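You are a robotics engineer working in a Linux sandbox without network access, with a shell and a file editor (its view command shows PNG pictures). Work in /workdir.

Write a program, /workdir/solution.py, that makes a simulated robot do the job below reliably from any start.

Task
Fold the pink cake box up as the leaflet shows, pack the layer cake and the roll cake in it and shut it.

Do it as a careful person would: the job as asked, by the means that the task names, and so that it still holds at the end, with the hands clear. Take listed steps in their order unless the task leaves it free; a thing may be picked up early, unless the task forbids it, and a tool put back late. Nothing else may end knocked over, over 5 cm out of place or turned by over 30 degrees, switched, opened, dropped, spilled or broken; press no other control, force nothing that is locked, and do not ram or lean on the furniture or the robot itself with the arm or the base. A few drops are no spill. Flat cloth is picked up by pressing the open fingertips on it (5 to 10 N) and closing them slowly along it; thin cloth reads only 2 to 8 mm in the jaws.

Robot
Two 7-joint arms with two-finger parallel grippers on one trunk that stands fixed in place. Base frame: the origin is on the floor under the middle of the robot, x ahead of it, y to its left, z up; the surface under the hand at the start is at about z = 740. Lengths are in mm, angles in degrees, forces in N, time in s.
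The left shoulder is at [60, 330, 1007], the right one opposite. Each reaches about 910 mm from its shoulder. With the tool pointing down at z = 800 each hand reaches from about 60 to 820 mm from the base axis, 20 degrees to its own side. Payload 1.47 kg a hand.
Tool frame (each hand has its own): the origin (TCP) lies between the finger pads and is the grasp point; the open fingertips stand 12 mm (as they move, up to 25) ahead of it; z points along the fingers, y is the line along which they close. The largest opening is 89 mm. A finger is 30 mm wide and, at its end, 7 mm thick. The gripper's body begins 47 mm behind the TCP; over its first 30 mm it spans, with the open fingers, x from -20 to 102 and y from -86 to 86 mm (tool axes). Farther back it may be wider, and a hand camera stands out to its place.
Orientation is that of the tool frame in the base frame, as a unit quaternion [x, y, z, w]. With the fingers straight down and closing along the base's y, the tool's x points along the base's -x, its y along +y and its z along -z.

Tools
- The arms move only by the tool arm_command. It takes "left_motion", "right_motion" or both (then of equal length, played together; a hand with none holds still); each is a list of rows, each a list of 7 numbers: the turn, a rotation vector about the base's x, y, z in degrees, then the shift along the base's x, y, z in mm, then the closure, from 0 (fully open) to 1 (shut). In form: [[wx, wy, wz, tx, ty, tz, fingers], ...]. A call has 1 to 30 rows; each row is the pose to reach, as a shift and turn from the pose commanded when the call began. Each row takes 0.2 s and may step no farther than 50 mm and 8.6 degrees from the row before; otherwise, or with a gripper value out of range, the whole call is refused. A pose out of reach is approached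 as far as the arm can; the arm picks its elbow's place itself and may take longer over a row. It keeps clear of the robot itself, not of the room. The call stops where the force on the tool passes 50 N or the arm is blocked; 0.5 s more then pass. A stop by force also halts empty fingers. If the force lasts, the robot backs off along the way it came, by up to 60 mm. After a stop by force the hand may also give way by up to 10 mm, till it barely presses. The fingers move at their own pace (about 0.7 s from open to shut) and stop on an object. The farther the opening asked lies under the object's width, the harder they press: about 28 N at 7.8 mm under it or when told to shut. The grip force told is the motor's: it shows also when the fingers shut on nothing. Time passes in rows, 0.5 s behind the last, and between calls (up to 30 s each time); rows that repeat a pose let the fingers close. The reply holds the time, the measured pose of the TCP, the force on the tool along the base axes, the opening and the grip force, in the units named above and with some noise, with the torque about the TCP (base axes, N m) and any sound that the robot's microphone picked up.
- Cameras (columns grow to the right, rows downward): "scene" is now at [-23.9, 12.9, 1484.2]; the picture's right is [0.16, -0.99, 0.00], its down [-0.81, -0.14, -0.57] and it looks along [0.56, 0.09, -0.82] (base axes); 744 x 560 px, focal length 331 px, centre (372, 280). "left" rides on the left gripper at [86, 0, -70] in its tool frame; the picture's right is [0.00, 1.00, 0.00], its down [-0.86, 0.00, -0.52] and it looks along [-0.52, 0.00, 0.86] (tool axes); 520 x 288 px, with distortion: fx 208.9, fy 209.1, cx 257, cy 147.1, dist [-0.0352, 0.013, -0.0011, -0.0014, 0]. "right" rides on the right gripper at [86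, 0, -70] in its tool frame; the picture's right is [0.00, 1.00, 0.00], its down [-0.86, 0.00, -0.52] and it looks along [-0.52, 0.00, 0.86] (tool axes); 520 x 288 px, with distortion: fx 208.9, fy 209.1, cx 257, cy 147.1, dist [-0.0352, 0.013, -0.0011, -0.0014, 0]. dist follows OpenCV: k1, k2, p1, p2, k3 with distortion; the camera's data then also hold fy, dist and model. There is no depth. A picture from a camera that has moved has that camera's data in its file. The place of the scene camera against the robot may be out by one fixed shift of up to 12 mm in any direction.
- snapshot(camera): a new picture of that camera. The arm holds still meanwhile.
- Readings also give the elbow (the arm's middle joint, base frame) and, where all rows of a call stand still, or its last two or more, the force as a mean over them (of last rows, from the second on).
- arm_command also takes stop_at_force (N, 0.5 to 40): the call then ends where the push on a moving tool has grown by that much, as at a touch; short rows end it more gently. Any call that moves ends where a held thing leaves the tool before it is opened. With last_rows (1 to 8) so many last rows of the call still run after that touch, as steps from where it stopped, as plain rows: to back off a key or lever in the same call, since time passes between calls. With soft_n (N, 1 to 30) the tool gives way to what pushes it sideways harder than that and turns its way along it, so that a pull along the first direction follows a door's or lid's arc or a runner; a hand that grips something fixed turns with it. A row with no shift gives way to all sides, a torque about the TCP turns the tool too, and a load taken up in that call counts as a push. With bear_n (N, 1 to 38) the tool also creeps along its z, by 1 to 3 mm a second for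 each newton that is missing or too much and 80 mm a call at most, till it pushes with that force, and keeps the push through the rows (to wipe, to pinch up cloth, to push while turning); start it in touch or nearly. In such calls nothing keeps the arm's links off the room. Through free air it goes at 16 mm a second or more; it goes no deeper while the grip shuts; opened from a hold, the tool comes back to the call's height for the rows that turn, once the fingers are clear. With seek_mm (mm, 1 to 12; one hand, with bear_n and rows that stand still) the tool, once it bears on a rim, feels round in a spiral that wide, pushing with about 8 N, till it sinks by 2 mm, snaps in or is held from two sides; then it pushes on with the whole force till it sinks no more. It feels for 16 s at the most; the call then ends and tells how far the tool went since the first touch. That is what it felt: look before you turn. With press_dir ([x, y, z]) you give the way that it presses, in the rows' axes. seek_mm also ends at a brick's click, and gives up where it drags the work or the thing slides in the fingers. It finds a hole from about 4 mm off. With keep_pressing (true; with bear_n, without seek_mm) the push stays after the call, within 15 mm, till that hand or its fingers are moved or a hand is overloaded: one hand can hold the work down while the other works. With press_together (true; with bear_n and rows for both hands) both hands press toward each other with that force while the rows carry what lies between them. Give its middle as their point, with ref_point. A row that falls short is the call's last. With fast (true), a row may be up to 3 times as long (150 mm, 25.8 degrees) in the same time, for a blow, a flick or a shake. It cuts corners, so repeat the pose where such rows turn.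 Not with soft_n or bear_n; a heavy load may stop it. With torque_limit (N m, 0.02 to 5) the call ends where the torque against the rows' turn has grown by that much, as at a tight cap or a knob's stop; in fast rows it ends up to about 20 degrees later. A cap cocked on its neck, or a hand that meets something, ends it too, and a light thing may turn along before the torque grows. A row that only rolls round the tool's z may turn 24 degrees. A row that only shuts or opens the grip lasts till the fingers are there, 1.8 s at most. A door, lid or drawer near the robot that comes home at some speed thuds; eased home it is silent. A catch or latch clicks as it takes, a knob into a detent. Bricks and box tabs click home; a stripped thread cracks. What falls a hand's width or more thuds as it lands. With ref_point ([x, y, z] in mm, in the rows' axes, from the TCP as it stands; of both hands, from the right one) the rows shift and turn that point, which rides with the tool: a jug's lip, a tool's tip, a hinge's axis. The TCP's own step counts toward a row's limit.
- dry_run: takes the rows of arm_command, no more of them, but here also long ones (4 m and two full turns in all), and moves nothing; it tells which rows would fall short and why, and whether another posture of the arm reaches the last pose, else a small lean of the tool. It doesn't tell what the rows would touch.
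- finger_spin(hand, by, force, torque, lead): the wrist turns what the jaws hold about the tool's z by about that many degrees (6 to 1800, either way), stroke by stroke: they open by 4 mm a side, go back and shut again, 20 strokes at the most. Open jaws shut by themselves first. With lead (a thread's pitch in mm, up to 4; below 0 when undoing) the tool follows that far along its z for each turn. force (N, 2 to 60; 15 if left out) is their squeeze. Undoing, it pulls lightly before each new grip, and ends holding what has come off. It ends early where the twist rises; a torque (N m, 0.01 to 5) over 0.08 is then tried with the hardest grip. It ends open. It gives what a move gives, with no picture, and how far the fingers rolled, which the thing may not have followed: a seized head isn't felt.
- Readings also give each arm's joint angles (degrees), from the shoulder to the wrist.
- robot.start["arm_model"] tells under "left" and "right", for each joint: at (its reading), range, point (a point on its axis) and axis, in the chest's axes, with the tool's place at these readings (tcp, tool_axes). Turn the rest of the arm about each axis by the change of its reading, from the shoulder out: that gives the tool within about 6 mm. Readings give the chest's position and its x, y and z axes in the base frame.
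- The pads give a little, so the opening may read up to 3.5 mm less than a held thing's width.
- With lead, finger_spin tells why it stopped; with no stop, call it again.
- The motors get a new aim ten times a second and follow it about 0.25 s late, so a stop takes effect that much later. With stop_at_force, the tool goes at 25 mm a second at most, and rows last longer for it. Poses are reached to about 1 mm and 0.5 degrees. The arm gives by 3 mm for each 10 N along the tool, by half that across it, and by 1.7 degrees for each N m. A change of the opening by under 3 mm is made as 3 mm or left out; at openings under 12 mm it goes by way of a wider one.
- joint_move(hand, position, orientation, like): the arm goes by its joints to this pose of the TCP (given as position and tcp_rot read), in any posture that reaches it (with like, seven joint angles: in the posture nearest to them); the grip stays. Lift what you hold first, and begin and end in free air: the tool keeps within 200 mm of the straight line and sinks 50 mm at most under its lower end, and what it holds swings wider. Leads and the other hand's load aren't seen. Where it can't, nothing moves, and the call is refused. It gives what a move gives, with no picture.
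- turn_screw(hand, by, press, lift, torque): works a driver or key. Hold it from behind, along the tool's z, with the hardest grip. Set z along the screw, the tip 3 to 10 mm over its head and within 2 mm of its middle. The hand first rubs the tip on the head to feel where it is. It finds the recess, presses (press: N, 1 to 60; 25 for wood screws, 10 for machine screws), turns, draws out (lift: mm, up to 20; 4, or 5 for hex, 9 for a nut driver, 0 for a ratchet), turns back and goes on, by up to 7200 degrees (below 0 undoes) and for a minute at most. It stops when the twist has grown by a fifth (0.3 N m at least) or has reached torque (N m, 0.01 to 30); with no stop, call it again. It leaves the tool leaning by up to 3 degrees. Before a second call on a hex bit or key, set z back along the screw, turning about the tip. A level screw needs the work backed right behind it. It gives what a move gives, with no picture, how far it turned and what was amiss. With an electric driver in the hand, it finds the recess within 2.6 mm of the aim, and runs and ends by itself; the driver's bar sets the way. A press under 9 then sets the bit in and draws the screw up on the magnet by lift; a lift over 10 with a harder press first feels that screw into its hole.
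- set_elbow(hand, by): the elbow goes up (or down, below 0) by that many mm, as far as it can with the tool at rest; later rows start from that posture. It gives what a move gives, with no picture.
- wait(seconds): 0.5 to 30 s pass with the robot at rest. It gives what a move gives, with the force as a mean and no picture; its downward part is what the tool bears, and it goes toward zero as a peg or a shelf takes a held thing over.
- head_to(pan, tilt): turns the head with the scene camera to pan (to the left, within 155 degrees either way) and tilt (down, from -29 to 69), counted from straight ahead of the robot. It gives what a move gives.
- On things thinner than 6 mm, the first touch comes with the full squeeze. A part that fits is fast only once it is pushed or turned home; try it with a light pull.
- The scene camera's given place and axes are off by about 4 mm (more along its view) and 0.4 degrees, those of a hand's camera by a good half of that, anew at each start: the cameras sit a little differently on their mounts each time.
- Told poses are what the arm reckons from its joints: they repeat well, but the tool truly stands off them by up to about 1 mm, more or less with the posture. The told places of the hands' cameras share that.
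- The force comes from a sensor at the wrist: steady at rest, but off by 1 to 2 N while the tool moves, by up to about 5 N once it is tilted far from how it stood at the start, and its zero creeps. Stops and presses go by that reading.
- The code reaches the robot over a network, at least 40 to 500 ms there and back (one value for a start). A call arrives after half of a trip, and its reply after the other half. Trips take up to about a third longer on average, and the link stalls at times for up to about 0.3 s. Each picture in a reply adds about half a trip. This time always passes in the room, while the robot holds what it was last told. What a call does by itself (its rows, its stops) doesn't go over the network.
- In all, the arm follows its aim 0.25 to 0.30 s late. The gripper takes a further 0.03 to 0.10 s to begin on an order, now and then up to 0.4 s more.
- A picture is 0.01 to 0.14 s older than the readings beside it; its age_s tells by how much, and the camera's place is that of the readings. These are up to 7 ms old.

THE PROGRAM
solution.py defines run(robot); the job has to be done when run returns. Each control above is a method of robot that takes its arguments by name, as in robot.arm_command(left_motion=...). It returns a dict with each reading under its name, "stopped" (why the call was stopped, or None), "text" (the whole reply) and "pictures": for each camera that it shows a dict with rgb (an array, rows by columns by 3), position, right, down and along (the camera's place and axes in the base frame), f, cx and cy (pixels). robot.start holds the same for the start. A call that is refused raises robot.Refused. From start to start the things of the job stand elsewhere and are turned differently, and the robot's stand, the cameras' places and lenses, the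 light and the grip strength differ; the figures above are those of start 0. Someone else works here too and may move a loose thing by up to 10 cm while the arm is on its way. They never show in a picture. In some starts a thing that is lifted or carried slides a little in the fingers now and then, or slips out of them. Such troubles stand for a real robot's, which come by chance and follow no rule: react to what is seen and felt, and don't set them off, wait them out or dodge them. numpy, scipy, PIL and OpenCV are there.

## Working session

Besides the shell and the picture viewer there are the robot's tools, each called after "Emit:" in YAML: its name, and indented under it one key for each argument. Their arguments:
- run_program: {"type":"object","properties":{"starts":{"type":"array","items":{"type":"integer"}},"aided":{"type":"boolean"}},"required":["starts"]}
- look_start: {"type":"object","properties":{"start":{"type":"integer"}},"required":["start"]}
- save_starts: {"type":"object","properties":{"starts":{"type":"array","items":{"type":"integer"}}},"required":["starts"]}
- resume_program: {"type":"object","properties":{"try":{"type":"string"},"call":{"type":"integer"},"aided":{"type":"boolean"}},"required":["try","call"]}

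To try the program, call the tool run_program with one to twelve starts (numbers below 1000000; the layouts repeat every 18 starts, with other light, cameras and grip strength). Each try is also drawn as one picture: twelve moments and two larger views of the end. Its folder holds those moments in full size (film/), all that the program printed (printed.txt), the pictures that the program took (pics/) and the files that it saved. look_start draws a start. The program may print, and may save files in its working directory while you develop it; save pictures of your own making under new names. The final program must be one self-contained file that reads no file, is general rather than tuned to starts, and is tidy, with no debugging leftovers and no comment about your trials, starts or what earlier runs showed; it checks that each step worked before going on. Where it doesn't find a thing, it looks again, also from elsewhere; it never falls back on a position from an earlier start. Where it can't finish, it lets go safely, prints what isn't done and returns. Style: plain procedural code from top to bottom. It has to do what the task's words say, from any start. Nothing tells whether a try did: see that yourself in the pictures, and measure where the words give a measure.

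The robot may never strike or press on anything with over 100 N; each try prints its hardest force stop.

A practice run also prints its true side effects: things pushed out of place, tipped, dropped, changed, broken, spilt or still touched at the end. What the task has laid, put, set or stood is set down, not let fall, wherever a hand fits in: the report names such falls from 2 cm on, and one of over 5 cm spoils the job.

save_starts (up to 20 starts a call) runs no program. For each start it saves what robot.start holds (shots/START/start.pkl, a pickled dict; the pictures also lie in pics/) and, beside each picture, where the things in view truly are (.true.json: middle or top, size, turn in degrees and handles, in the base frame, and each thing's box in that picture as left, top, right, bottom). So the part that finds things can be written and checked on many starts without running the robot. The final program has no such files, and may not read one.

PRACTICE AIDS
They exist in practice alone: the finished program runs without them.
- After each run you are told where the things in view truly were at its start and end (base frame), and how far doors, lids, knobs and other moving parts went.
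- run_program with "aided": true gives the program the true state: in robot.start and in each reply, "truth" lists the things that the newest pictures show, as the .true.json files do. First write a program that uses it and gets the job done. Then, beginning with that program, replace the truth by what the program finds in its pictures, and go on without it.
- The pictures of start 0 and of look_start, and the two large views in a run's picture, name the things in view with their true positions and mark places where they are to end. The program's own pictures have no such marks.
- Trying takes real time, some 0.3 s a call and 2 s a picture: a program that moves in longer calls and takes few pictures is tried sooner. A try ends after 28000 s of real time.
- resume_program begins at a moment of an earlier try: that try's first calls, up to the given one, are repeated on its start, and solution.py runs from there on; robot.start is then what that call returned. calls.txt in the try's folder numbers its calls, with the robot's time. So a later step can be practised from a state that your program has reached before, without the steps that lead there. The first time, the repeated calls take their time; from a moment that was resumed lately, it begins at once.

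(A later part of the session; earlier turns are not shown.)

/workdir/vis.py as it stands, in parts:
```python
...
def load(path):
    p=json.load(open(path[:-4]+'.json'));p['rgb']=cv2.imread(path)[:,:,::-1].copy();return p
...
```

```bash
cd /workdir && cat src/e_steps.py
```

```text
# ---------------------------------------------------------------- laying the blank out

def push_board(s, name, direction, distance):
    """Pushes a board along one of its axes with two fingertips."""
    board = state['boards'][name]
    half = np.abs(direction @ turn(board[3])[:, :2]) @ BOARD_SIZE / 2
    yaw = s * ((s * np.degrees(np.arctan2(direction[1], direction[0])) + 135) % 180 - 135)
    start = vec(*board[:2], 5) - direction * (half + 28)
    poses = [start + (0, 0, 110), start, start + direction * (12.5 + distance), start + direction * distance,
             start + direction * distance + (0, 0, 110)]
    goals = [waypoint(tip, down(yaw), 55, (0, 0, 0)) for tip in poses]
    play({s: goals[:1]})
    play({s: goals[1:]}, mm=10)
    state['boards'][name] = board + np.r_[direction * distance, 0]


def uncover(name):
    """Pushes a board that lies on the blank off it, the shortest way, while the other hand holds the blank."""
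    board, outline = state['boards'][name], placed(BLANK, state['pose'])
    s = 1 if board[1] > state['pose'][1] else -1
    directions = [turn(board[3] + quarter)[:, 0] for quarter in (0, 90, 180, 270)]
    distance, direction = next((d, way) for d in range(4, 400, 4) for way in directions
                               if gap(outline, board + np.r_[way * d, 0], BOARD_SIZE) > 8)
    path(-s, [((0, -s * 20, 60), down(), 0)])
    press(-s, 0, -s * 20, down(), 0, 6)
    push_board(s, name, direction, distance)
    state['pushes'].append((s, name, direction, distance))
    shift(-s, vec(0, 0, 80))


def drag(goal):
    """Strokes the blank toward a pose with light fingertips, of whose way it follows about half."""
    pose, limit = state['pose'], vec(60, 60, 18)
    least = min(room(pose), 10)

    def worth(move):
        tight = min(room(pose + move / 2), room(pose + move))
        return -np.linalg.norm((goal - pose - move) * (1, 0.6, 3)) - 5 * max(least - tight, 0) \
            - 1e3 * max(np.linalg.norm(move / limit) - 1.2, 0)
    move = climb(worth, np.zeros(3), limit / 4, 3)
    path(-1, [((70, 0, 40), down(), 89)])
    press(-1, 70, 0, down(), 89, 1.5)
    position, R, _ = state[-1]
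    way = vec(*move[:2], 0) + (turn(pose[2] + move[2]) - turn(pose[2])) @ vec(70, 0, 0)
    play({-1: [(position + 2.1 * way, turn(2.1 * move[2]) @ R, 89)]}, mm=12, deg=4)
    shift(-1, vec(0, 0, 30))


# ---------------------------------------------------------------- front and back

def raise_front():
    """Folds the overhanging front wall from below, far past upright because it springs back."""
    R = down(0, 35)

    def under(angle, reach, depth=0):
        c, n = cos_sin(angle)
        return vec(-63.6 - reach * c, 55, reach * n) + depth * R[:, 2] - 15.5 * R[:, 0], R
    path(-1, [((45, 40, 60), lean(0, 10, -10))])
    press(-1, 45, 40, lean(0, 10, -10), 0, 9)
    swing(1, waypoint((-160, 55, 80), R))
    path(1, [((-160, 55, 40), R), under(0, 76, 18), under(0, 60, 18)], mm=25)
    path(1, [under(t, 59, 18) for t in range(5, 51, 5)] + [under(t, 43) for t in np.linspace(58, 148, 16)])
    call('wait', seconds=20)
    path(1, [under(110, 46), under(75, 50), ((-100, 55, 80), R), ((-100, 150, 130), R)])
    shift(-1, vec(0, 0, 100))


def front_pose(s, h, opening=0, u=-63.6):
    return vec(u, s * 35, h), down(-s * 90), opening


def pinch_front(s):
    path(s, [front_pose(s, 110, 49, -73), front_pose(s, 30, 49, -73)])
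    path(s, [front_pose(s, 30, 27, -66), front_pose(s, 31)], hold=3)
    holds(s, 1, 3.5, 'the front wall')


def holds(s, least, most, what):
    if not least < reading(s, 'gripper_width') < most:
        raise RuntimeError('the %s hand does not hold %s' % (HAND[s], what))


def carry(s, pose):
    state['pose'] = pose
    path(s, [front_pose(s, 31.5)], mm=25, deg=5, hold=1, loaded=True)
    holds(s, 1, 3.5, 'the front wall')


def release_front(s):
    path(s, [front_pose(s, 30.5), front_pose(s, 31, 44, -66)], hold=2)
    path(s, [front_pose(s, 110, 44, -68)])


def move_box(pose):
    pinch_front(-1)
    carry(-1, pose)
    release_front(-1)


def behind_lid(s, angle, v=71):
    """Shut fingers reaching in from the side, under the tuck flap as lid and back wall turn up together."""
    c, n = cos_sin(angle)
    gap_under = 20 * abs(c) + 10 * n
    tip = vec(63.6 + 208 * c + gap_under * n, s * v, 208 * n - gap_under * c - np.interp(angle, (60, 100), (11, 0)))
    return tip, down(-s * np.interp(angle, (30, 70), (100, 90)), 50)


def lift_lid(pose):
    """Tips the blank over the table's edge, so that the other hand gets under the lid and can bend it up."""
    def tipped(angle, opening=0, back=0):
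        tip, R, _ = front_pose(-1, 31)
        return rot((0, -1, 0), angle) @ (tip - R[:, 2] * back), rot((0, -1, 0), angle) @ R, opening
    pinch_front(-1)
    carry(-1, pose)
    tip, R = behind_lid(1, 15)
    tip[2] = 17
    swing(1, waypoint(tip + (10, 45, 110), R))
    path(1, [(tip + (10, 65, 40), R), (tip + (10, 45, 0), R)])
    path(-1, [tipped(t) for t in (4, 8, 12, 15, 17)], hold=1, loaded=True)
    holds(-1, 1, 3.5, 'the front wall')
    path(1, [(tip, R), behind_lid(1, 14)], mm=15)
    path(-1, [tipped(16, 36)], hold=2)
    path(-1, [tipped(16, 36, 60), ((10, -10, 85), lean(90, -20)), ((30, -10, 25), lean(90, -20))])
    path(-1, [((30, -10, -3), lean(90, -20))], mm=6)
    path(1, [behind_lid(1, t) for t in (*range(20, 97, 5), 85, 70, 55, 40, 28)]
         + [behind_lid(1, 28, 125), behind_lid(1, 50, 200)])
    shift(-1, vec(0, 0, 110))


def hold_side(s):
    """Presses a flat side wall onto the table with open fingers."""
    R = lean(s * 90, 0, s * 14)
    path(s, [((0, s * 205, 90), R, 89)])
    press(s, 0, s * 188, R, 89, 4.5)


def raise_back():
    hold_side(-1)
    path(1, [behind_lid(1, 50, 200), behind_lid(1, 20, 130), behind_lid(1, 20)])
    path(1, [behind_lid(1, t) for t in range(25, 151, 5)])
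    call('wait', seconds=25)
    path(1, [behind_lid(1, t) for t in (135, 120, 105, 90, 75, 62)] + [behind_lid(1, 62, 200)])
    shift(-1, vec(0, 0, 110))


def against(name, folds, u, v, R, half=(15.5, 10)):
    """Shut fingertips that touch the outside of a panel at this point of it."""
    point, axes = on_panel(name, folds, u, v)
    return point - axes[:, 2] * (1 + np.abs(axes[:, 2] @ R[:, :2]) @ half), R


def fold_ears(s):
    """Folds the ears of both walls right over, so that they spring back to a little inside the side's line."""
    def ear(wall, angle):
        name = '%s %s ear' % (HAND[s], wall)
        if wall == 'back':
            R, leaning, u = lean(s * 20, np.interp(angle, (0, 90), (-15, -30)), s * 52), (78, 86, 80, 70), 87.6
        else:
            R, leaning, u = lean(-s * 60, 0, s * 10), (78, 88, 84, 74), -87.6
        return against(name, {wall: np.interp(angle, (0, 30, 90, 160), leaning), name: angle}, u, s * 133.4, R)
    hold_side(-s)
    for wall, ways_in, ways_out in (('back', ((20, 70, 80), (20, 40, 15), (20, 0, 0)), ((-35, 0, 10), (-60, 20, 55))),
                                    ('front', ((-20, 0, 75), (-20, 0, 0)), ((25, 0, 10), (25, 0, 60)))):
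        tip, R = ear(wall, 0)
        path(s, [(tip + vec(*way) * (1, s, 1), R) for way in ways_in] + [ear(wall, t) for t in range(0, 171, 10)])
        call('wait', seconds=10)
        tip, R = ear(wall, 170)
        path(s, [(tip + vec(*way) * (1, s, 1), R) for way in ways_out])
    path(s, [((-60, s * 170, 110), R)])
    shift(-s, vec(0, 0, 110))


# ---------------------------------------------------------------- the side walls

def beside(s, corner, slant, opening=0):
    """Jaws across side s, slanting outward; corner is the (v, h) of the outer fingertip's pad."""
    c, n = cos_sin(slant)
    R = rot((-s, 0, 0), slant) @ lean(0, -np.interp(slant, (40, 65), (13, 0)))
    return vec(-32, s * (corner[0] - opening / 2 * c), corner[1] + opening / 2 * n), R, opening


def tipped_up(v, h, tilt):
    """Where a point gets to when the box is tipped about its far bottom edge."""
    c, n = cos_sin(tilt)
    return vec(-95.8 + (v + 95.8) * c - h * n, (v + 95.8) * n + h * c)


def under_side(s, v, h, tilt):
    return beside(s, tipped_up(v, h, tilt) + 7 * vec(*cos_sin(70)) * (1, -1), 70)


def rolling(s, angle):
    """One finger stays outside the wall while the other takes the inner wall over its top."""
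    reach = np.interp(angle, (10, 120, 135, 155), (47, 39, 39, 48))
    c, n = cos_sin(angle)
    inner = vec(np.interp(angle, (0, 90, 180), (96.8, 93, 90)) - reach * n, np.interp(angle, (0, 90, 180), (59, 60, 59)) + reach * c)
    outer = vec(97.5, min(46, inner[1]))
    across = inner - outer
    return beside(s, outer, np.degrees(np.arctan2(across[1], -across[0])), np.linalg.norm(across))


def fold_side(s):
    """Raises a side wall, rolls its inner half over the ears and squeezes the tabs into their slots.

    The other hand holds the far side, by its ears or by its finished wall, and tips the box
    so that the fingers get under the flat wall.
    """
    walled = HAND[-s] in state['latched']

    def clamp(h, opening=0, tilt=0, v=93.4):
        v, h = tipped_up(-v, h + (22.2 if walled else 2.2), tilt)
        return vec(4, s * v, h), rot((s, 0, 0), tilt) @ lean(s * 180, -8), opening
    tip, R, opening = clamp(4, 36, v=94)
    way_in = [(tip + (-70, -s * 20, 120), down(s * 90), opening)] + [
        (tip + offset, R, opening) for offset in ((-40, 0, 100), (-8, 0, 60), (0, 0, 4))]
    aside = ((0, s * 230, 165), down(-s * 45, 30))
    path(-s, way_in)
    if not walled:
        path(-s, [(tip - (0, 0, 4), R, opening)], mm=3)
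        path(s, [aside, behind_lid(s, 58, 200)] + [behind_lid(s, t) for t in (58, 65, 75, 85, 89, 92)])
    path(-s, [clamp(1.5, 26), clamp(2.5, 16), clamp(3)], hold=3)
    holds(-s, *((5, 8) if walled else (1, 3.5)), 'the far side')
    if not walled:
        path(s, [behind_lid(s, 80), behind_lid(s, 70), behind_lid(s, 70, 200), aside])

    path(s, [beside(s, (250, 120), 50), under_side(s, 240, -18, 12)])
    path(-s, [clamp(3.5, 0, 12)], mm=10, deg=3, hold=1, loaded=True)
    path(s, [under_side(s, v, h, 12) for v, h in ((203, -14), (200, 0), (192, 24), (176, 42), (155, 48))], mm=15)
    paths = {-s: [], s: []}
    for angle, tilt, reach in ((45, 9, 62), (55, 5, 52), (65, 2, 48), (72, 0, 47), (80, 0, 47), (90, 0, 47)):
        c, n = cos_sin(angle)
        paths[-s].append(waypoint(*clamp(3.5 if tilt else 2.5, 0, tilt)))
        paths[s].append(waypoint(*under_side(s, 95.8 + reach * c + n, 1 + reach * n - c, tilt)))
    play(paths, mm=6, deg=2)
    path(s, [beside(s, corner, 70) for corner in ((100, 73), (93, 74), (83, 74))], mm=6, hold=2)
    path(s, [beside(s, corner, 70) for corner in ((100, 73), (100, 46))], mm=12)
    path(s, [beside(s, (98, 46), 80, opening) for opening in (0, 14, 28, 42, 57, 57)])
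    path(s, [rolling(s, t) for t in range(15, 161, 5)])
    for _ in range(3):
        path(s, [beside(s, (93.5, 12), 0)], hold=5)
        if 5 < reading(s, 'gripper_width') < 8:
            state['latched'].add(HAND[s])
            break
        path(s, [beside(s, (98, 10), 0, 22)], hold=3)
    path(s, [beside(s, (105, 16), 0, 30)], hold=3)
    path(s, [beside(s, (105, 90), 0, 30), beside(s, (200, 130), 0, 30)])
    path(-s, [clamp(8, 40, v=94)], hold=2)
    path(-s, way_in[2::-1])


# ---------------------------------------------------------------- the lid's flaps

def fold_tuck():
    """Creases the tuck flap only a little past square: its spring is what keeps the lid shut."""
    def grip(angle, opening=0, out=0):
        point, axes = on_panel('tuck', {'back': 90, 'tuck': angle}, 272.7, -66)
        z = unit(vec(0, 1, 0) - 0.2 * axes[:, 0])
        x = unit(z * (axes[:, 0] @ z) - axes[:, 0])
        return point - z * out, np.column_stack([x, np.cross(z, x), z]), opening
    pinch_front(1)
    path(-1, [((20, -220, 220), lean(0, 0, -70), 44), grip(0, 44, 130), grip(0, 44, 60), grip(0, 44)])
    path(-1, [grip(0)], hold=3)
    holds(-1, 1, 3.5, 'the tuck flap')
    path(-1, [grip(t) for t in (*range(5, 101, 5), *range(95, 59, -5))])
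    path(-1, [grip(60, 36)], hold=2)
    path(-1, [grip(60, 36, 110), ((40, -220, 190), lean(0, 0, -60))])
    release_front(1)


def fold_wing(s):
    """Folds a wing of the lid right over, so that it springs back to square."""
    name = HAND[s] + ' wing'

    def wing(angle):
        folds = {'back': np.interp(angle, (60, 160), (90, 86.5)), 'lid': np.interp(angle, (0, 20, 90, 160), (0, 8, 0, -6)), name: angle}
        return against(name, folds, 163, s * 119.5, lean(s * 20, np.interp(angle, (0, 90), (0, -30)), s * 52))
    pinch_front(-s)
    tip, R = wing(0)
    path(s, [(tip + (20, s * 80, 40), R), (tip + (20, 0, 0), R)] + [wing(t) for t in range(0, 171, 10)])
    call('wait', seconds=10)
    tip, R = wing(170)
    path(s, [(tip + (-35, 0, 0), R), (tip + (-65, s * 15, 5), R), ((-30, s * 200, 140), R)])
    release_front(-s)


# ---------------------------------------------------------------- the cakes

GRIP_OPENING, GRIP_DEPTH = 34.5, 15


def grasp(s, name, place):
    """Comes down on a cake, looking again on the way, and grips it too gently to dent it."""
    def over(place, above, opening):
        yaw = s * ((s * place[3] + 135) % 180 - 135)
        tip = vec(*place[:2], place[2] - TABLE + CAKE_HEIGHT[name] + above)
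        return waypoint(tip, down(yaw), opening, (0, 0, 0))
    above = 90
    for _ in range(6):
        play({s: [over(place, above, 70)]}, hold=2)
        seen = cake_in(photograph(HAND[s]), name, place, (130, 130), 3)
        if seen is None:
            raise RuntimeError('the hand camera does not show the ' + name)
        seen[2] = np.clip(seen[2], TABLE, TABLE + BOARD_HEIGHT)
        steady, place = np.linalg.norm(seen[:2] - place[:2]) < 6, seen
        if steady and above == 20:
            break
        above = 20 if steady or above == 90 else 90
    else:
        raise RuntimeError('the %s does not stay in place' % name)
    play({s: [over(place, 10, 64), over(place, -GRIP_DEPTH, 64)]}, mm=20, hold=1)
    play({s: [over(place, -GRIP_DEPTH, 44), over(place, -GRIP_DEPTH, GRIP_OPENING)]}, hold=4)


def still_holding(s, name):
    """How far the held cake lies off the fingers' middle, along the tool's x."""
    position, R = measured(s)
    guess = vec(*position[:2], position[2] - tip_ahead(GRIP_OPENING) + GRIP_DEPTH - CAKE_HEIGHT[name],
                np.degrees(np.arctan2(R[1, 0], R[0, 0])))
    seen = cake_in(photograph(HAND[s]), name, guess, (40, 40))
    if seen is None or abs((seen[:3] - position) @ R[:, 1]) > 8 or reading(s, 'gripper_force') < 1.2:
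        raise RuntimeError('the %s is not in the fingers' % name)
    return (seen[:3] - position) @ R[:, 0]


def pack(name, u):
    """Sets a cake down across the box. The lid leaves the hand no room at the back, so it is pushed there."""
    place = find_cake(name)
    s = 1 if place[1] > state['pose'][1] else -1
    grasp(s, name, place)
    shift(s, vec(0, 0, 65), mm=25, hold=1, loaded=True)
    still_holding(s, name)
    R, floor, first = down(-s * 90), 2.5 + CAKE_HEIGHT[name] - GRIP_DEPTH, min(u, -6)
    path(s, [((-50, s * 150, floor + 75), R, GRIP_OPENING), ((first - 12, 0, floor + 72), R, GRIP_OPENING)], mm=30, hold=1, loaded=True)
    v = s * still_holding(s, name)
    path(s, [((first + du, v, floor + up), R, GRIP_OPENING) for du, up in ((-6, 66), (-3, 45), (0, 15), (0, 0))], mm=15, hold=2)
    path(s, [((first, v, floor), R, 45)], hold=3)
    path(s, [((first, v, floor + 25), R, 45)], mm=15)
    if u > first:
        path(s, [((first - 36, 0, 55), R)], hold=3)
        path(s, [((first - 36, 0, 25), R), ((first - 28, 0, 25), R), ((u - 32, 0, 22), lean(-s * 90, -12)),
                 ((u - 40, 0, 25), lean(-s * 90, -12))], mm=10)
    path(s, [((-21, v, 70), R, state[s][2]), ((-50, v, 100), R), ((-50, s * 150, 130), R)])


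# ---------------------------------------------------------------- shutting

NOSE = down(0, 55)


def on_lid(angle, reach):
    """Upright fingers on the lid's outside, at this reach from its hinge."""
    point, axes = on_panel('lid', {'back': 90, 'lid': angle}, 121.5 + reach, 0)
    return point - axes[:, 2] + (15.5, 0, 0), down()


def shut_lid():
    """The right hand lowers the lid; the left stops the box from sliding, then steers the tuck flap in."""
    def on_tuck(lid, angle, reach):
        return against('tuck', {'back': 90, 'lid': lid, 'tuck': angle}, 245.7 + reach, 0, NOSE, (15.5, 7))
    swing(1, waypoint((-130, 60, 110), NOSE))
    path(1, [((-100, 0, 35), NOSE), ((-75.5, 0, 30), NOSE)])
    path(-1, [((40, -170, 260), down()), ((120, 0, 260), down()), on_lid(-14, 108)]
         + [on_lid(t, np.interp(t, (20, 60), (108, 70))) for t in (*range(-10, 61, 5), 62)])
    path(1, [((-130, 0, 60), NOSE), ((-135, 0, 135), NOSE)]
         + [on_tuck(62, t, np.interp(t, (60, 110), (42, 36))) for t in range(25, 111, 5)])
    steps = ((65, 32), (68, 26), (71, 20), (74, 14))
    play({-1: [waypoint(*on_lid(t, 70)) for t, _ in steps],
          1: [waypoint(*on_tuck(t, 108, reach)) for t, reach in steps]}, mm=5)
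    path(1, [((-110, 0, 90), NOSE), ((-100, 25, 40), NOSE)])
    path(-1, [on_lid(t, 70) for t in (80, 86, 90)] + [((-6, 0, 57.5), down())], mm=5)
    call('wait', seconds=15)
    path(-1, [((10, 0, 85), down()), ((95, 0, 85), down()), ((95, 0, 35), down()), ((80, 0, 35), down())], mm=25)
    path(1, [((-80, 25, 36), NOSE), ((-73, 25, 36), NOSE)], mm=4, hold=10)
    path(1, [((-100, 25, 40), NOSE), ((-120, 120, 130), NOSE)])
    path(-1, [((95, 0, 35), down()), ((95, 0, 130), down())])
```

```bash
cd /workdir && cat src/f_run.py src/dev.py stub.py
```

```text
# ---------------------------------------------------------------- the job

def attempt(what, step, arguments, done, expected=(), tries=3):
    """Does a step, looks at the box and does the step again until done() holds."""
    state['task'] = what
    for _ in range(tries):
        try:
            step(*arguments)
            park(*HAND)
        except (RuntimeError, state['robot'].Refused) as trouble:
            print('Trouble while trying to %s: %s' % (what, trouble))
            retreat()
        look(expected)
        if done():
            return
        print('Not yet managed to', what)
    raise RuntimeError('it did not work in %d tries' % tries)


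def folded(name, least, most=180):
    return least <= state['folds'].get(name, 0) <= most


def near(pose, mm, degrees):
    return bool(np.all(np.abs(state['pose'] - pose) <= (*np.broadcast_to(mm, 2), degrees)))


def lay_out():
    """Finds everything, frees the blank and drags it until its front wall overhangs the table."""
    call('head_to', pan=0, tilt=57)
    for s in HAND:
        swing(s, (vec(310, s * 440, 1000), down(), 0))
    look(span=280, swing_by=90)
    state['boards'] = {name: find_cake(name) for name in CAKE_HEIGHT}
    attempt('measure the blank', survey, (), lambda: 'edge' in state)
    for name in CAKE_HEIGHT:
        def clear():
            state['boards'][name] = find_cake(name)
            return gap(placed(BLANK, state['pose']), state['boards'][name], BOARD_SIZE) > -4
        if not clear():
            attempt('push the board off the blank', uncover, (name,), clear)
    for _ in range(2):
        goal = roomy_pose(state['edge'] + 95, state['pose'][1])
        state['task'] = 'drag the blank to the edge'
        for _ in range(14):
            if near(goal, (7, 15), 6):
                break
            drag(goal)
            look()
        attempt('measure the blank', survey, (), lambda: True)
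        if near(goal, (10, 25), 8):
            return
    raise RuntimeError('the blank does not follow the fingers')


def fold_box():
    attempt('raise the front wall', raise_front, (), lambda: folded('front', 60, 110), {'front': 83})
    pose = roomy_pose(state['edge'] + 2, 0, hands=area(232, 344, 0, 248))
    attempt('lift the lid', lift_lid, (pose,), lambda: folded('back', 22), {'back': 34, 'lid': 0})
    pose = roomy_pose(max(state['edge'] + 72, 345), 0, area(-65, 65, -216, 216),
                      np.vstack([area(-124, 120, -312, 312), area(-92, 72, -396, 396), area(0, 288, -140, 172)]))
    attempt('move the box off the edge', move_box, (pose,), lambda: near(pose, 20, 5), {'back': 34})
    attempt('raise the back wall', raise_back, (), lambda: folded('back', 72, 100), {'back': 81, 'lid': 0})
    for s, side in HAND.items():
        ears = {side + ' front ear': 97, side + ' back ear': 97}
        attempt('fold the %s ears' % side, fold_ears, (s,), lambda: all(folded(name, 78, 115) for name in ears),
                {**ears, 'back': 75, 'front': 68})
    attempt('straighten the front wall', move_box, (pose,), lambda: near(pose, 20, 5), {'front': 87, 'back': 75})
    for s, side in HAND.items():
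        wall = {side + ' outer': 90, side + ' top': 85, side + ' inner': 95, side + ' front ear': 90, side + ' back ear': 90}
        attempt('fold the %s wall' % side, fold_side, (s,),
                lambda: side in state['latched'] and folded(side + ' outer', 80), {**wall, 'back': 89})
    pose = roomy_pose(max(state['edge'] + 90, 440), 0, area(-65, 80, -140, 140), area(-130, 120, -200, 200))
    attempt('move the box back', move_box, (pose,), lambda: near(pose, 20, 5), {'back': 89})
    attempt('fold the tuck flap', fold_tuck, (), lambda: folded('tuck', 30), {'tuck': 49, 'back': 87, 'lid': 0})
    for s, side in HAND.items():
        attempt('fold the %s wing' % side, fold_wing, (s,), lambda: folded(side + ' wing', 80),
                {side + ' wing': 90, 'back': 84, 'lid': -2})


def packed(name, u):
    x, y, yaw = state['pose']
    seen = cake_in(photograph('scene'), name, vec(x + u, y, TABLE + 2, yaw + 90), (40, 40))
    return seen is not None


def pack_and_shut():
    for s, name, direction, distance in state['pushes'][::-1]:
        if distance > 25:
            attempt('push the board back', push_board, (s, name, -direction, distance), lambda: True)
    for name, u in (('layer cake', 34), ('roll cake', -21)):
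        attempt('pack the ' + name, pack, (name, u), lambda: packed(name, u), tries=5)
    attempt('shut the lid', shut_lid, (), lambda: folded('lid', 84) and folded('tuck', 78),
            {'lid': 90, 'tuck': 90, 'back': 90})


def run(robot):
    state.clear()
    state.update(robot=robot, reading=robot.start, task='find the things', pose=vec(480, 0, 0), folds={},
                 correction=np.zeros(4), pushes=[], latched=set())
    for s in HAND:
        state[s] = (*measured(s), 89)
    try:
        lay_out()
        fold_box()
        pack_and_shut()
        print('The box is folded, packed and shut.')
    except (RuntimeError, robot.Refused) as trouble:
        print('Not done: could not %s (%s); the steps after it are left undone.' % (state['task'], trouble))
        retreat()


# ---- practice overlay
import json, pickle, builtins, time
np.set_printoptions(precision=1, suppress=True, linewidth=200)
LOG = []
NAMES = {'front wall': 'front', 'back wall': 'back', 'lid': 'lid', 'tuck flap': 'tuck'}
for _s in ('left', 'right'):
    NAMES.update({_s + ' ' + a: _s + ' ' + b for a, b in (('front ear', 'front ear'), ('back ear', 'back ear'), ('lid wing', 'wing'), ('outer wall', 'outer'), ('wall top', 'top'), ('inner wall', 'inner'))})
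TRUE = {'folds': {}}
def short(k): return ''.join(w[0] for w in k.split()).upper() if ' ' in k else k
_call = call
def call(control, **a):
    r = _call(control, **a)
    if r.get('stopped') and 'as much as' not in r['stopped']: print('   [stop]', state['task'], r['stopped'][:110])
    return r
class Spy:
    def __init__(self, robot): self.robot = robot
    def __getattr__(self, k): return getattr(self.robot, k)
    def snapshot(self, **a):
        r = self.robot.snapshot(**a)
        t = r.get('truth') or []
        t = t.get('things', t) if isinstance(t, dict) else t
        T = {x['name'].replace('pink cake box ', ''): x for x in t}
        TRUE['folds'].update({NAMES[k]: v['now'] for k, v in T.items() if k in NAMES})
        if 'pink cake box' in T:
            b = T['pink cake box']; TRUE['pose'] = vec(*b['centre'][:2], (b['yaw'] + 270) % 360 - 180); TRUE['tilt'] = b['tilt']
        for k in CAKE_HEIGHT:
            if k in T: TRUE[k] = vec(*T[k]['centre'][:2], T[k]['foot_top_z'][0], T[k]['yaw'])
        LOG.append(pickle.loads(pickle.dumps(dict(task=state['task'], camera=a['camera'], true=TRUE, time=state['reading']['time_s'], state={k: v for k, v in state.items() if k not in ('robot', 'reading')}))))
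        pickle.dump(LOG, open('log.pkl', 'wb'))
        return r
_run = run
def run(robot): _run(Spy(robot))
_look = look
def look(expected=(), **k):
    _look(expected, **k)
    LOG[-1]['expected'] = dict(expected)
    if 'pose' in TRUE:
        print('%4d' % state['reading']['time_s'], state['task'][:18], TRUE['pose'], 'err', state['pose'] - TRUE['pose'], ' '.join('%s=%.0f/%.0f' % (short(n), TRUE['folds'].get(n, 0), state['folds'][n]) for n in dict(expected)))
        if USE_TRUTH and 'edge' in state: state['pose'] = TRUE['pose'].copy(); state['folds'] = dict(TRUE['folds'])
    else: print('%4d' % state['reading']['time_s'], state['task'][:18], state['pose'], ' '.join('%s=%.0f' % (short(n), state['folds'][n]) for n in dict(expected)))
_survey = survey
def survey():
    _survey(); print('     survey', state['pose'] - TRUE.get('pose', 0), 'edge %.1f' % state['edge'], 'corr', state['correction'])
_cake_in = cake_in
def cake_in(view, name, *a):
    p = _cake_in(view, name, *a)
    if name in TRUE:
        e = None if p is None else p - TRUE[name]
        if e is not None: e[3] = (e[3] + 90) % 180 - 90
        print('     ', LOG[-1]['camera'], name[:5], TRUE[name], 'err', e)
    return p
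"""offline smoke test: kinematic robot, perception stubbed"""
import sys, json, pickle
exec(open('/workdir/solution.py').read().split('# ---- practice')[0])
np.set_printoptions(precision=1, suppress=True, linewidth=200)
n = int(sys.argv[1]) if len(sys.argv) > 1 else 7
st0 = pickle.load(open(f'/workdir/shots/{n}/start.pkl', 'rb'))
T = {x['name']: x for m in (n + 18, n) for x in json.load(open(f'/workdir/shots/{m}/pics/000_scene.true.json'))['things']}
TRACE = []
class Robot:
    class Refused(Exception): pass
    start = st0; t = 0
    def __init__(s): s.p = {h: [vec(*st0[h + '_position']), Rotation.from_quat(st0[h + '_tcp_rot']).as_matrix(), 89] for h in HAND.values()}
    def reply(s, stopped=None):
        r = dict(stopped=stopped, time_s=s.t)
        for h, (p, R, w) in s.p.items(): r.update({h + '_position': p.tolist(), h + '_tcp_rot': Rotation.from_matrix(R).as_quat().tolist(), h + '_gripper_width': 6.4, h + '_gripper_force': 3, h + '_force': [0, 0, 0]})
        return r
    def arm_command(s, **a):
        json.dumps(a); N = 0
        for h in HAND.values():
            rows = a.get(h + '_motion')
            if rows is None: continue
            N = len(rows); assert 1 <= N <= 30
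            p0, R0, _ = s.p[h]; last = s.p[h]
            for r in rows:
                cur = [p0 + r[3:6], Rotation.from_rotvec(np.radians(r[:3])).as_matrix() @ R0, 89 * (1 - r[6])]
                assert 0 <= r[6] <= 1, r; assert np.linalg.norm(cur[0] - last[0]) <= 50; assert np.degrees(np.linalg.norm(rotation_between(last[1], cur[1]))) <= 8.6
                last = cur; TRACE.append((state['task'], h, *cur, state['pose'].copy(), dict(state['folds']), False))
            s.p[h] = last
        s.t += N * 0.2 + 0.8
        return s.reply('as much as was asked' if 'stop_at_force' in a else None)
    def joint_move(s, hand, position, orientation, like):
        json.dumps([position, orientation, like]); s.p[hand][:2] = vec(*position), Rotation.from_quat(orientation).as_matrix(); s.t += 3
        TRACE.append((state['task'], hand, *s.p[hand], state['pose'].copy(), dict(state['folds']), like)); return s.reply()
    def wait(s, seconds): s.t += seconds; return s.reply()
    def __getattr__(s, k): return lambda **a: s.reply()
    def snapshot(s, camera): return dict(pictures={camera: st0['pictures'][camera]})
b = T['pink cake box']; POSE = vec(*b['centre'][:2], b['yaw'] + 90)
def look(expected=(), **k):
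    if 'edge' not in state: state['pose'] = POSE
    state['folds'].update(expected)
_drag = drag
def drag(goal): _drag(goal); state['pose'] = goal.copy()
def survey(): state['edge'] = (301, 399, 276, 350, 407, 293, 353, 333, 279, 244, 287, 250, 284, 287, 347, 259, 353, 353)[n]
def find_cake(name): return state.get('boards', {}).get(name, vec(*T[name]['centre'][:2], 752, T[name]['yaw']))
def cake_in(view, name, guess, *a): return guess.copy()
def holds(*a): pass
_attempt = attempt
def attempt(what, *a, **k):
    _attempt(what, *a, **k)
    if '-v' in sys.argv: print(int(R.t), what, state['pose'])
R = Robot(); run(R); print(R.t, state['pushes'])
```

```bash
cd /workdir && for k in 1 7 9; do echo == $k; cat runs/045_start$k/printed.txt | head -20; cat runs/045_start$k/calls.txt | cut -c1-250 | head -14; done; nproc; free -g | head -2
```

```text
== 1
   9 find the things [550. -13.  -2.] err [7.2 8.2 0.6] 
      scene layer [731. 365. 752. -19.] err [4.5 9.  0.  1. ]
      scene roll  [ 679. -310.  752. -159.] err [12.  11.1  0.  -0.7]
Trouble while trying to measure the blank: a hand fell short of its pose
The right hand could not back off freely: a hand fell short of its pose
  28 measure the blank [550. -13.  -2.] err [7.2 8.  0.6] 
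Not yet managed to measure the blank
Trouble while trying to measure the blank: a hand fell short of its pose
The right hand could not back off freely: a hand fell short of its pose
  43 measure the blank [550. -13.  -2.] err [7.5 8.  0.6] 
Not yet managed to measure the blank
Trouble while trying to measure the blank: a hand fell short of its pose
The right hand could not back off freely: a hand fell short of its pose
  59 measure the blank [550. -13.  -2.] err [7.1 8.2 0.6] 
Not yet managed to measure the blank
Not done: could not measure the blank (it did not work in 3 tries); the steps after it are left undone.
1 1.1 s head_to
2 5.1 s joint_move
3 9.1 s joint_move
4 9.2 s snapshot
5 10.5 s snapshot
6 11.0 s snapshot
7 15.4 s arm_command
8 17.1 s arm_command
9 18.6 s arm_command
10 20.0 s arm_command
11 22.1 s arm_command
12 22.9 s arm_command
13 25.6 s joint_move
14 28.3 s joint_move
== 7
   8 find the things [517. -22. -35.] err [-19.8  -2.8   0.5] 
      scene layer [707. 318. 752.  -7.] err [-21.   -7.2   0.    0.8]
      scene roll  [ 695. -264.  752. -152.] err [-24.2   1.5   0.   -1. ]
Trouble while trying to measure the blank: a hand fell short of its pose
  40 measure the blank [517. -22. -35.] err [-19.8  -2.8   0.5] 
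Not yet managed to measure the blank
Trouble while trying to measure the blank: a hand fell short of its pose
  67 measure the blank [517. -22. -35.] err [-19.6  -2.2   0.7] 
Not yet managed to measure the blank
Trouble while trying to measure the blank: a hand fell short of its pose
  94 measure the blank [517. -22. -35.] err [-19.6  -2.2   0.7] 
Not yet managed to measure the blank
Not done: could not measure the blank (it did not work in 3 tries); the steps after it are left undone.
1 1.1 s head_to
2 5.0 s joint_move
3 8.9 s joint_move
4 9.0 s snapshot
5 10.2 s snapshot
6 10.6 s snapshot
7 15.5 s arm_command
8 15.6 s snapshot
9 21.6 s arm_command
10 21.6 s snapshot
11 23.2 s arm_command
12 24.8 s arm_command
13 26.2 s arm_command
14 27.5 s arm_command
== 9
   7 find the things [377. 116.   9.] err [-4.8  3.3  0.2] 
      scene layer [523. 374. 752. 102.] err [-5.  5.  0.  0.]
      scene roll  [ 607. -270.  752.  150.] err [-5.5  4.8  0.   0.9]
Trouble while trying to measure the blank: a hand fell short of its pose
The right hand could not back off freely: a hand fell short of its pose
  26 measure the blank [377. 116.   9.] err [-4.9  3.3  0.3] 
Not yet managed to measure the blank
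Trouble while trying to measure the blank: a hand fell short of its pose
The right hand could not back off freely: a hand fell short of its pose
  41 measure the blank [377. 116.   9.] err [-5.   3.3  0.3] 
Not yet managed to measure the blank
Trouble while trying to measure the blank: a hand fell short of its pose
The right hand could not back off freely: a hand fell short of its pose
  56 measure the blank [377. 116.   9.] err [-5.   3.3  0.3] 
Not yet managed to measure the blank
Not done: could not measure the blank (it did not work in 3 tries); the steps after it are left undone.
1 1.2 s head_to
2 4.5 s joint_move
3 7.7 s joint_move
4 7.8 s snapshot
5 9.1 s snapshot
6 9.6 s snapshot
7 14.6 s arm_command
8 16.3 s arm_command
9 17.8 s arm_command
10 19.1 s arm_command
11 21.2 s arm_command
12 22.0 s arm_command
13 23.3 s joint_move
14 26.2 s joint_move
2
               total        used        free      shared  buff/cache   available
Mem:               3           0           3           0           0           3
```

```bash
cd /workdir && cat > tmp/lay.py <<'E'
import json
E=(301, 399, 276, 350, 407, 293, 353, 333, 279, 244, 287, 250, 284, 287, 347, 259, 353, 353)
for n in range(18):
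    T = {x['name']: x for m in (n + 18, n) for x in json.load(open(f'/workdir/shots/{m}/pics/000_scene.true.json'))['things']}
    f=lambda k: '%4.0f %4.0f %4.0f'%(*T[k]['centre'][:2],(T[k]['yaw']+(90 if 'box' in k else 0)+180)%360-180) if k in T else '-'
    print(n,E[n],'|',f('pink cake box'),'|',f('layer cake'),'|',f('roll cake'),'|',[k for k in T if 'box' not in k and 'cake' not in k])
E
python3 tmp/lay.py; cat mos.py; cat chk.py | head -60
```

```text
0 301 |  434   80  -30 |  655  398  -51 |  618 -226  132 | ['black work board', 'bread plate']
1 399 |  550  -13   -2 |  731  365  -19 |  679 -310 -159 | []
2 276 |  411   98   30 |  604  328   33 |  608 -270 -143 | ['black work board']
3 350 |  489  102   35 |  676  382  -82 |  633 -283 -146 | ['bread plate', 'red work board']
4 407 |  562  -28  -18 |  671  388 -150 |  711 -298 -155 | ['black work board']
5 293 |  459    7   -9 |  595  325  129 |  640 -354  159 | []
6 353 |  547   90  -16 |  638  435  -50 |  618 -220  -93 | ['red work board', 'black work board']
7 333 |  517  -22  -35 |  707  318   -7 |  695 -264 -152 | ['red work board', 'bread plate', 'noodle dough', 'dough plate']
8 279 |  504  -22  -21 |  657  383  -27 |  612 -313  -51 | ['red work board']
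9 244 |  377  116    9 |  523  374  102 |  607 -270  150 | ['black work board']
10 287 |  459  -34   26 |  636  352 -112 |  673 -283   68 | ['black work board']
11 250 |  448  -61   32 |  550  293   99 |  561 -373   14 | ['black work board', 'red work board']
12 284 |  494  118  -19 |  633  423  -23 |  572 -272  -15 | ['black work board', 'red work board']
13 287 |  447  -61  -20 |  680  242 -165 |  637 -284   15 | ['red work board', 'black work board']
14 347 |  516  -43   10 |  698  249  117 |  633 -381 -122 | ['red work board']
15 259 |  395  -30   11 |  528  333   39 |  599 -320   43 | ['black work board', 'red work board']
16 353 |  539   96   32 |  681  433  -65 |  705 -133   30 | ['bread plate', 'black work board']
17 353 |  503   43  -29 |  611  385   62 |  650 -285  110 | ['red work board', 'black work board', 'bread plate']
import sys,cv2,numpy as np,glob
# mos.py run idx... [crop]
run=sys.argv[1]; ims=[]
for k in sys.argv[2:]:
    for f in sorted(glob.glob(f'runs/{run}/pics/{int(k):03d}_*.png')):
        im=cv2.imread(f)
        if 'scene' in f: im=cv2.resize(im[130:400,220:580],(640,480),interpolation=cv2.INTER_CUBIC)
        else: im=np.vstack([cv2.resize(im,(640,354)),np.zeros((126,640,3),np.uint8)])
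        cv2.putText(im,k,(5,25),0,0.8,(0,255,255),2); ims.append(im)
n=3 if len(ims)>4 else 2
while len(ims)%n: ims.append(np.zeros_like(ims[0]))
cv2.imwrite('tmp/m.png',np.vstack([np.hstack(ims[i:i+n]) for i in range(0,len(ims),n)]))
exec(open('/workdir/lib0.py').read()); exec(open('/workdir/model.py').read()); exec(open('/workdir/lib1.py').read())
def boxpts(x0,x1,y0,y1,d0,d1,st=4):
    g=[np.linspace(a,b,max(2,int(abs(b-a)/st)+1)) for a,b in((x0,x1),(y0,y1),(d0,d1))]
    return np.stack(np.meshgrid(*g),-1).reshape(-1,3)
def grip(g):
    o=44.5*(1-g); up=24.3-tipoff(g); G={}
    f=[boxpts(-15.5,15.5,o,o+7,0,12,2),boxpts(-15.5,15.5,o,o+13.5,12,38,3)]
    f=np.vstack(f); G['finger']=np.vstack([f,f*[1,-1,1]])
    k=[boxpts(-18,18,max(0,o*(62-d)/24),np.interp(d,[38,48,62],[13.5,20,50])*(1-o/44.5)+o/44.5*np.interp(d,[38,50],[62,86]),d,d) for d in np.arange(38,72-up,3)]
    k=np.vstack(k); G['knuckle']=np.vstack([k,k*[1,-1,1]])
    G['body']=np.vstack([boxpts(-25,30,-51,51,72-up,100-up,5),boxpts(-37,37,-51,51,100-up,150,6),boxpts(-45,45,-45,45,150,300,9),boxpts(-20,20,-51-o*.8,51+o*.8,60-up,85-up,5)])
    G['cam']=np.vstack([boxpts(74,106,-14,14,90-up,125-up),boxpts(36,60,-6,6,130-up,150-up),boxpts(60,80,-6,6,115-up,135-up)]); G['block']=boxpts(-60,-28,-16,16,105-up,148-up)
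    return {k:v*[1,1,-1] for k,v in G.items()}
def dist(X,F,k):
    L=(X-F[k][1])@F[k][0]; poly=PANELS[k][3]
    e=np.full(len(L),1e9); ins=np.zeros(len(L),bool)
    for i in range(len(poly)):
        a,b=poly[i-1],poly[i]; d=b-a
        if not d.any(): continue
        t=np.clip((L[:,:2]-a)@d/(d@d),0,1); e=np.minimum(e,np.linalg.norm(L[:,:2]-a-t[:,None]*d,axis=1))
        if d[1]: ins^=((a[1]>L[:,1])!=(b[1]>L[:,1]))&(L[:,0]<a[0]+(L[:,1]-a[1])*d[0]/d[1])
    return np.hypot(np.where(ins,0,e),L[:,2]).min()-1
def check(tip,R,g,angles,lim=8,tag=''):
    F=frames(angles); out=[]
    for n,Pt in grip(g).items():
        X=Pt@R.T+tip
        if X[:,2].min()<lim: out.append('%s-table %.0f'%(n,X[:,2].min()))
        for k in PANELS:
            d=dist(X,F,k)
            if d<lim: out.append('%s-%s %.0f'%(n,k,d))
    print(tag,np.round(tip),'; '.join(out))
def reach(h,c,tip,R,g=1):
    S['c'],S['B']=A(*c,740),np.eye(3); p,R,_=P(tip,R,g); q,e=posture(h,p,R); return round(e,1),q.round()
_G={}
def clear(tip,R,g,angles,skip=(),keys=None):
    if g not in _G: _G[g]={k:v[::3] if len(v)>1500 else v for k,v in grip(g).items()}
    F=frames(angles); best=(1e9,'')
    for n,Pt in _G[g].items():
        X=Pt@R.T+tip
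        if X[:,2].min()<best[0]: best=(X[:,2].min(),n+'-table')
        for k in keys or PANELS:
            if n+'-'+k in skip: continue
            d=dist(X,F,k)
            if d<best[0]: best=(d,n+'-'+k)
    return best
```

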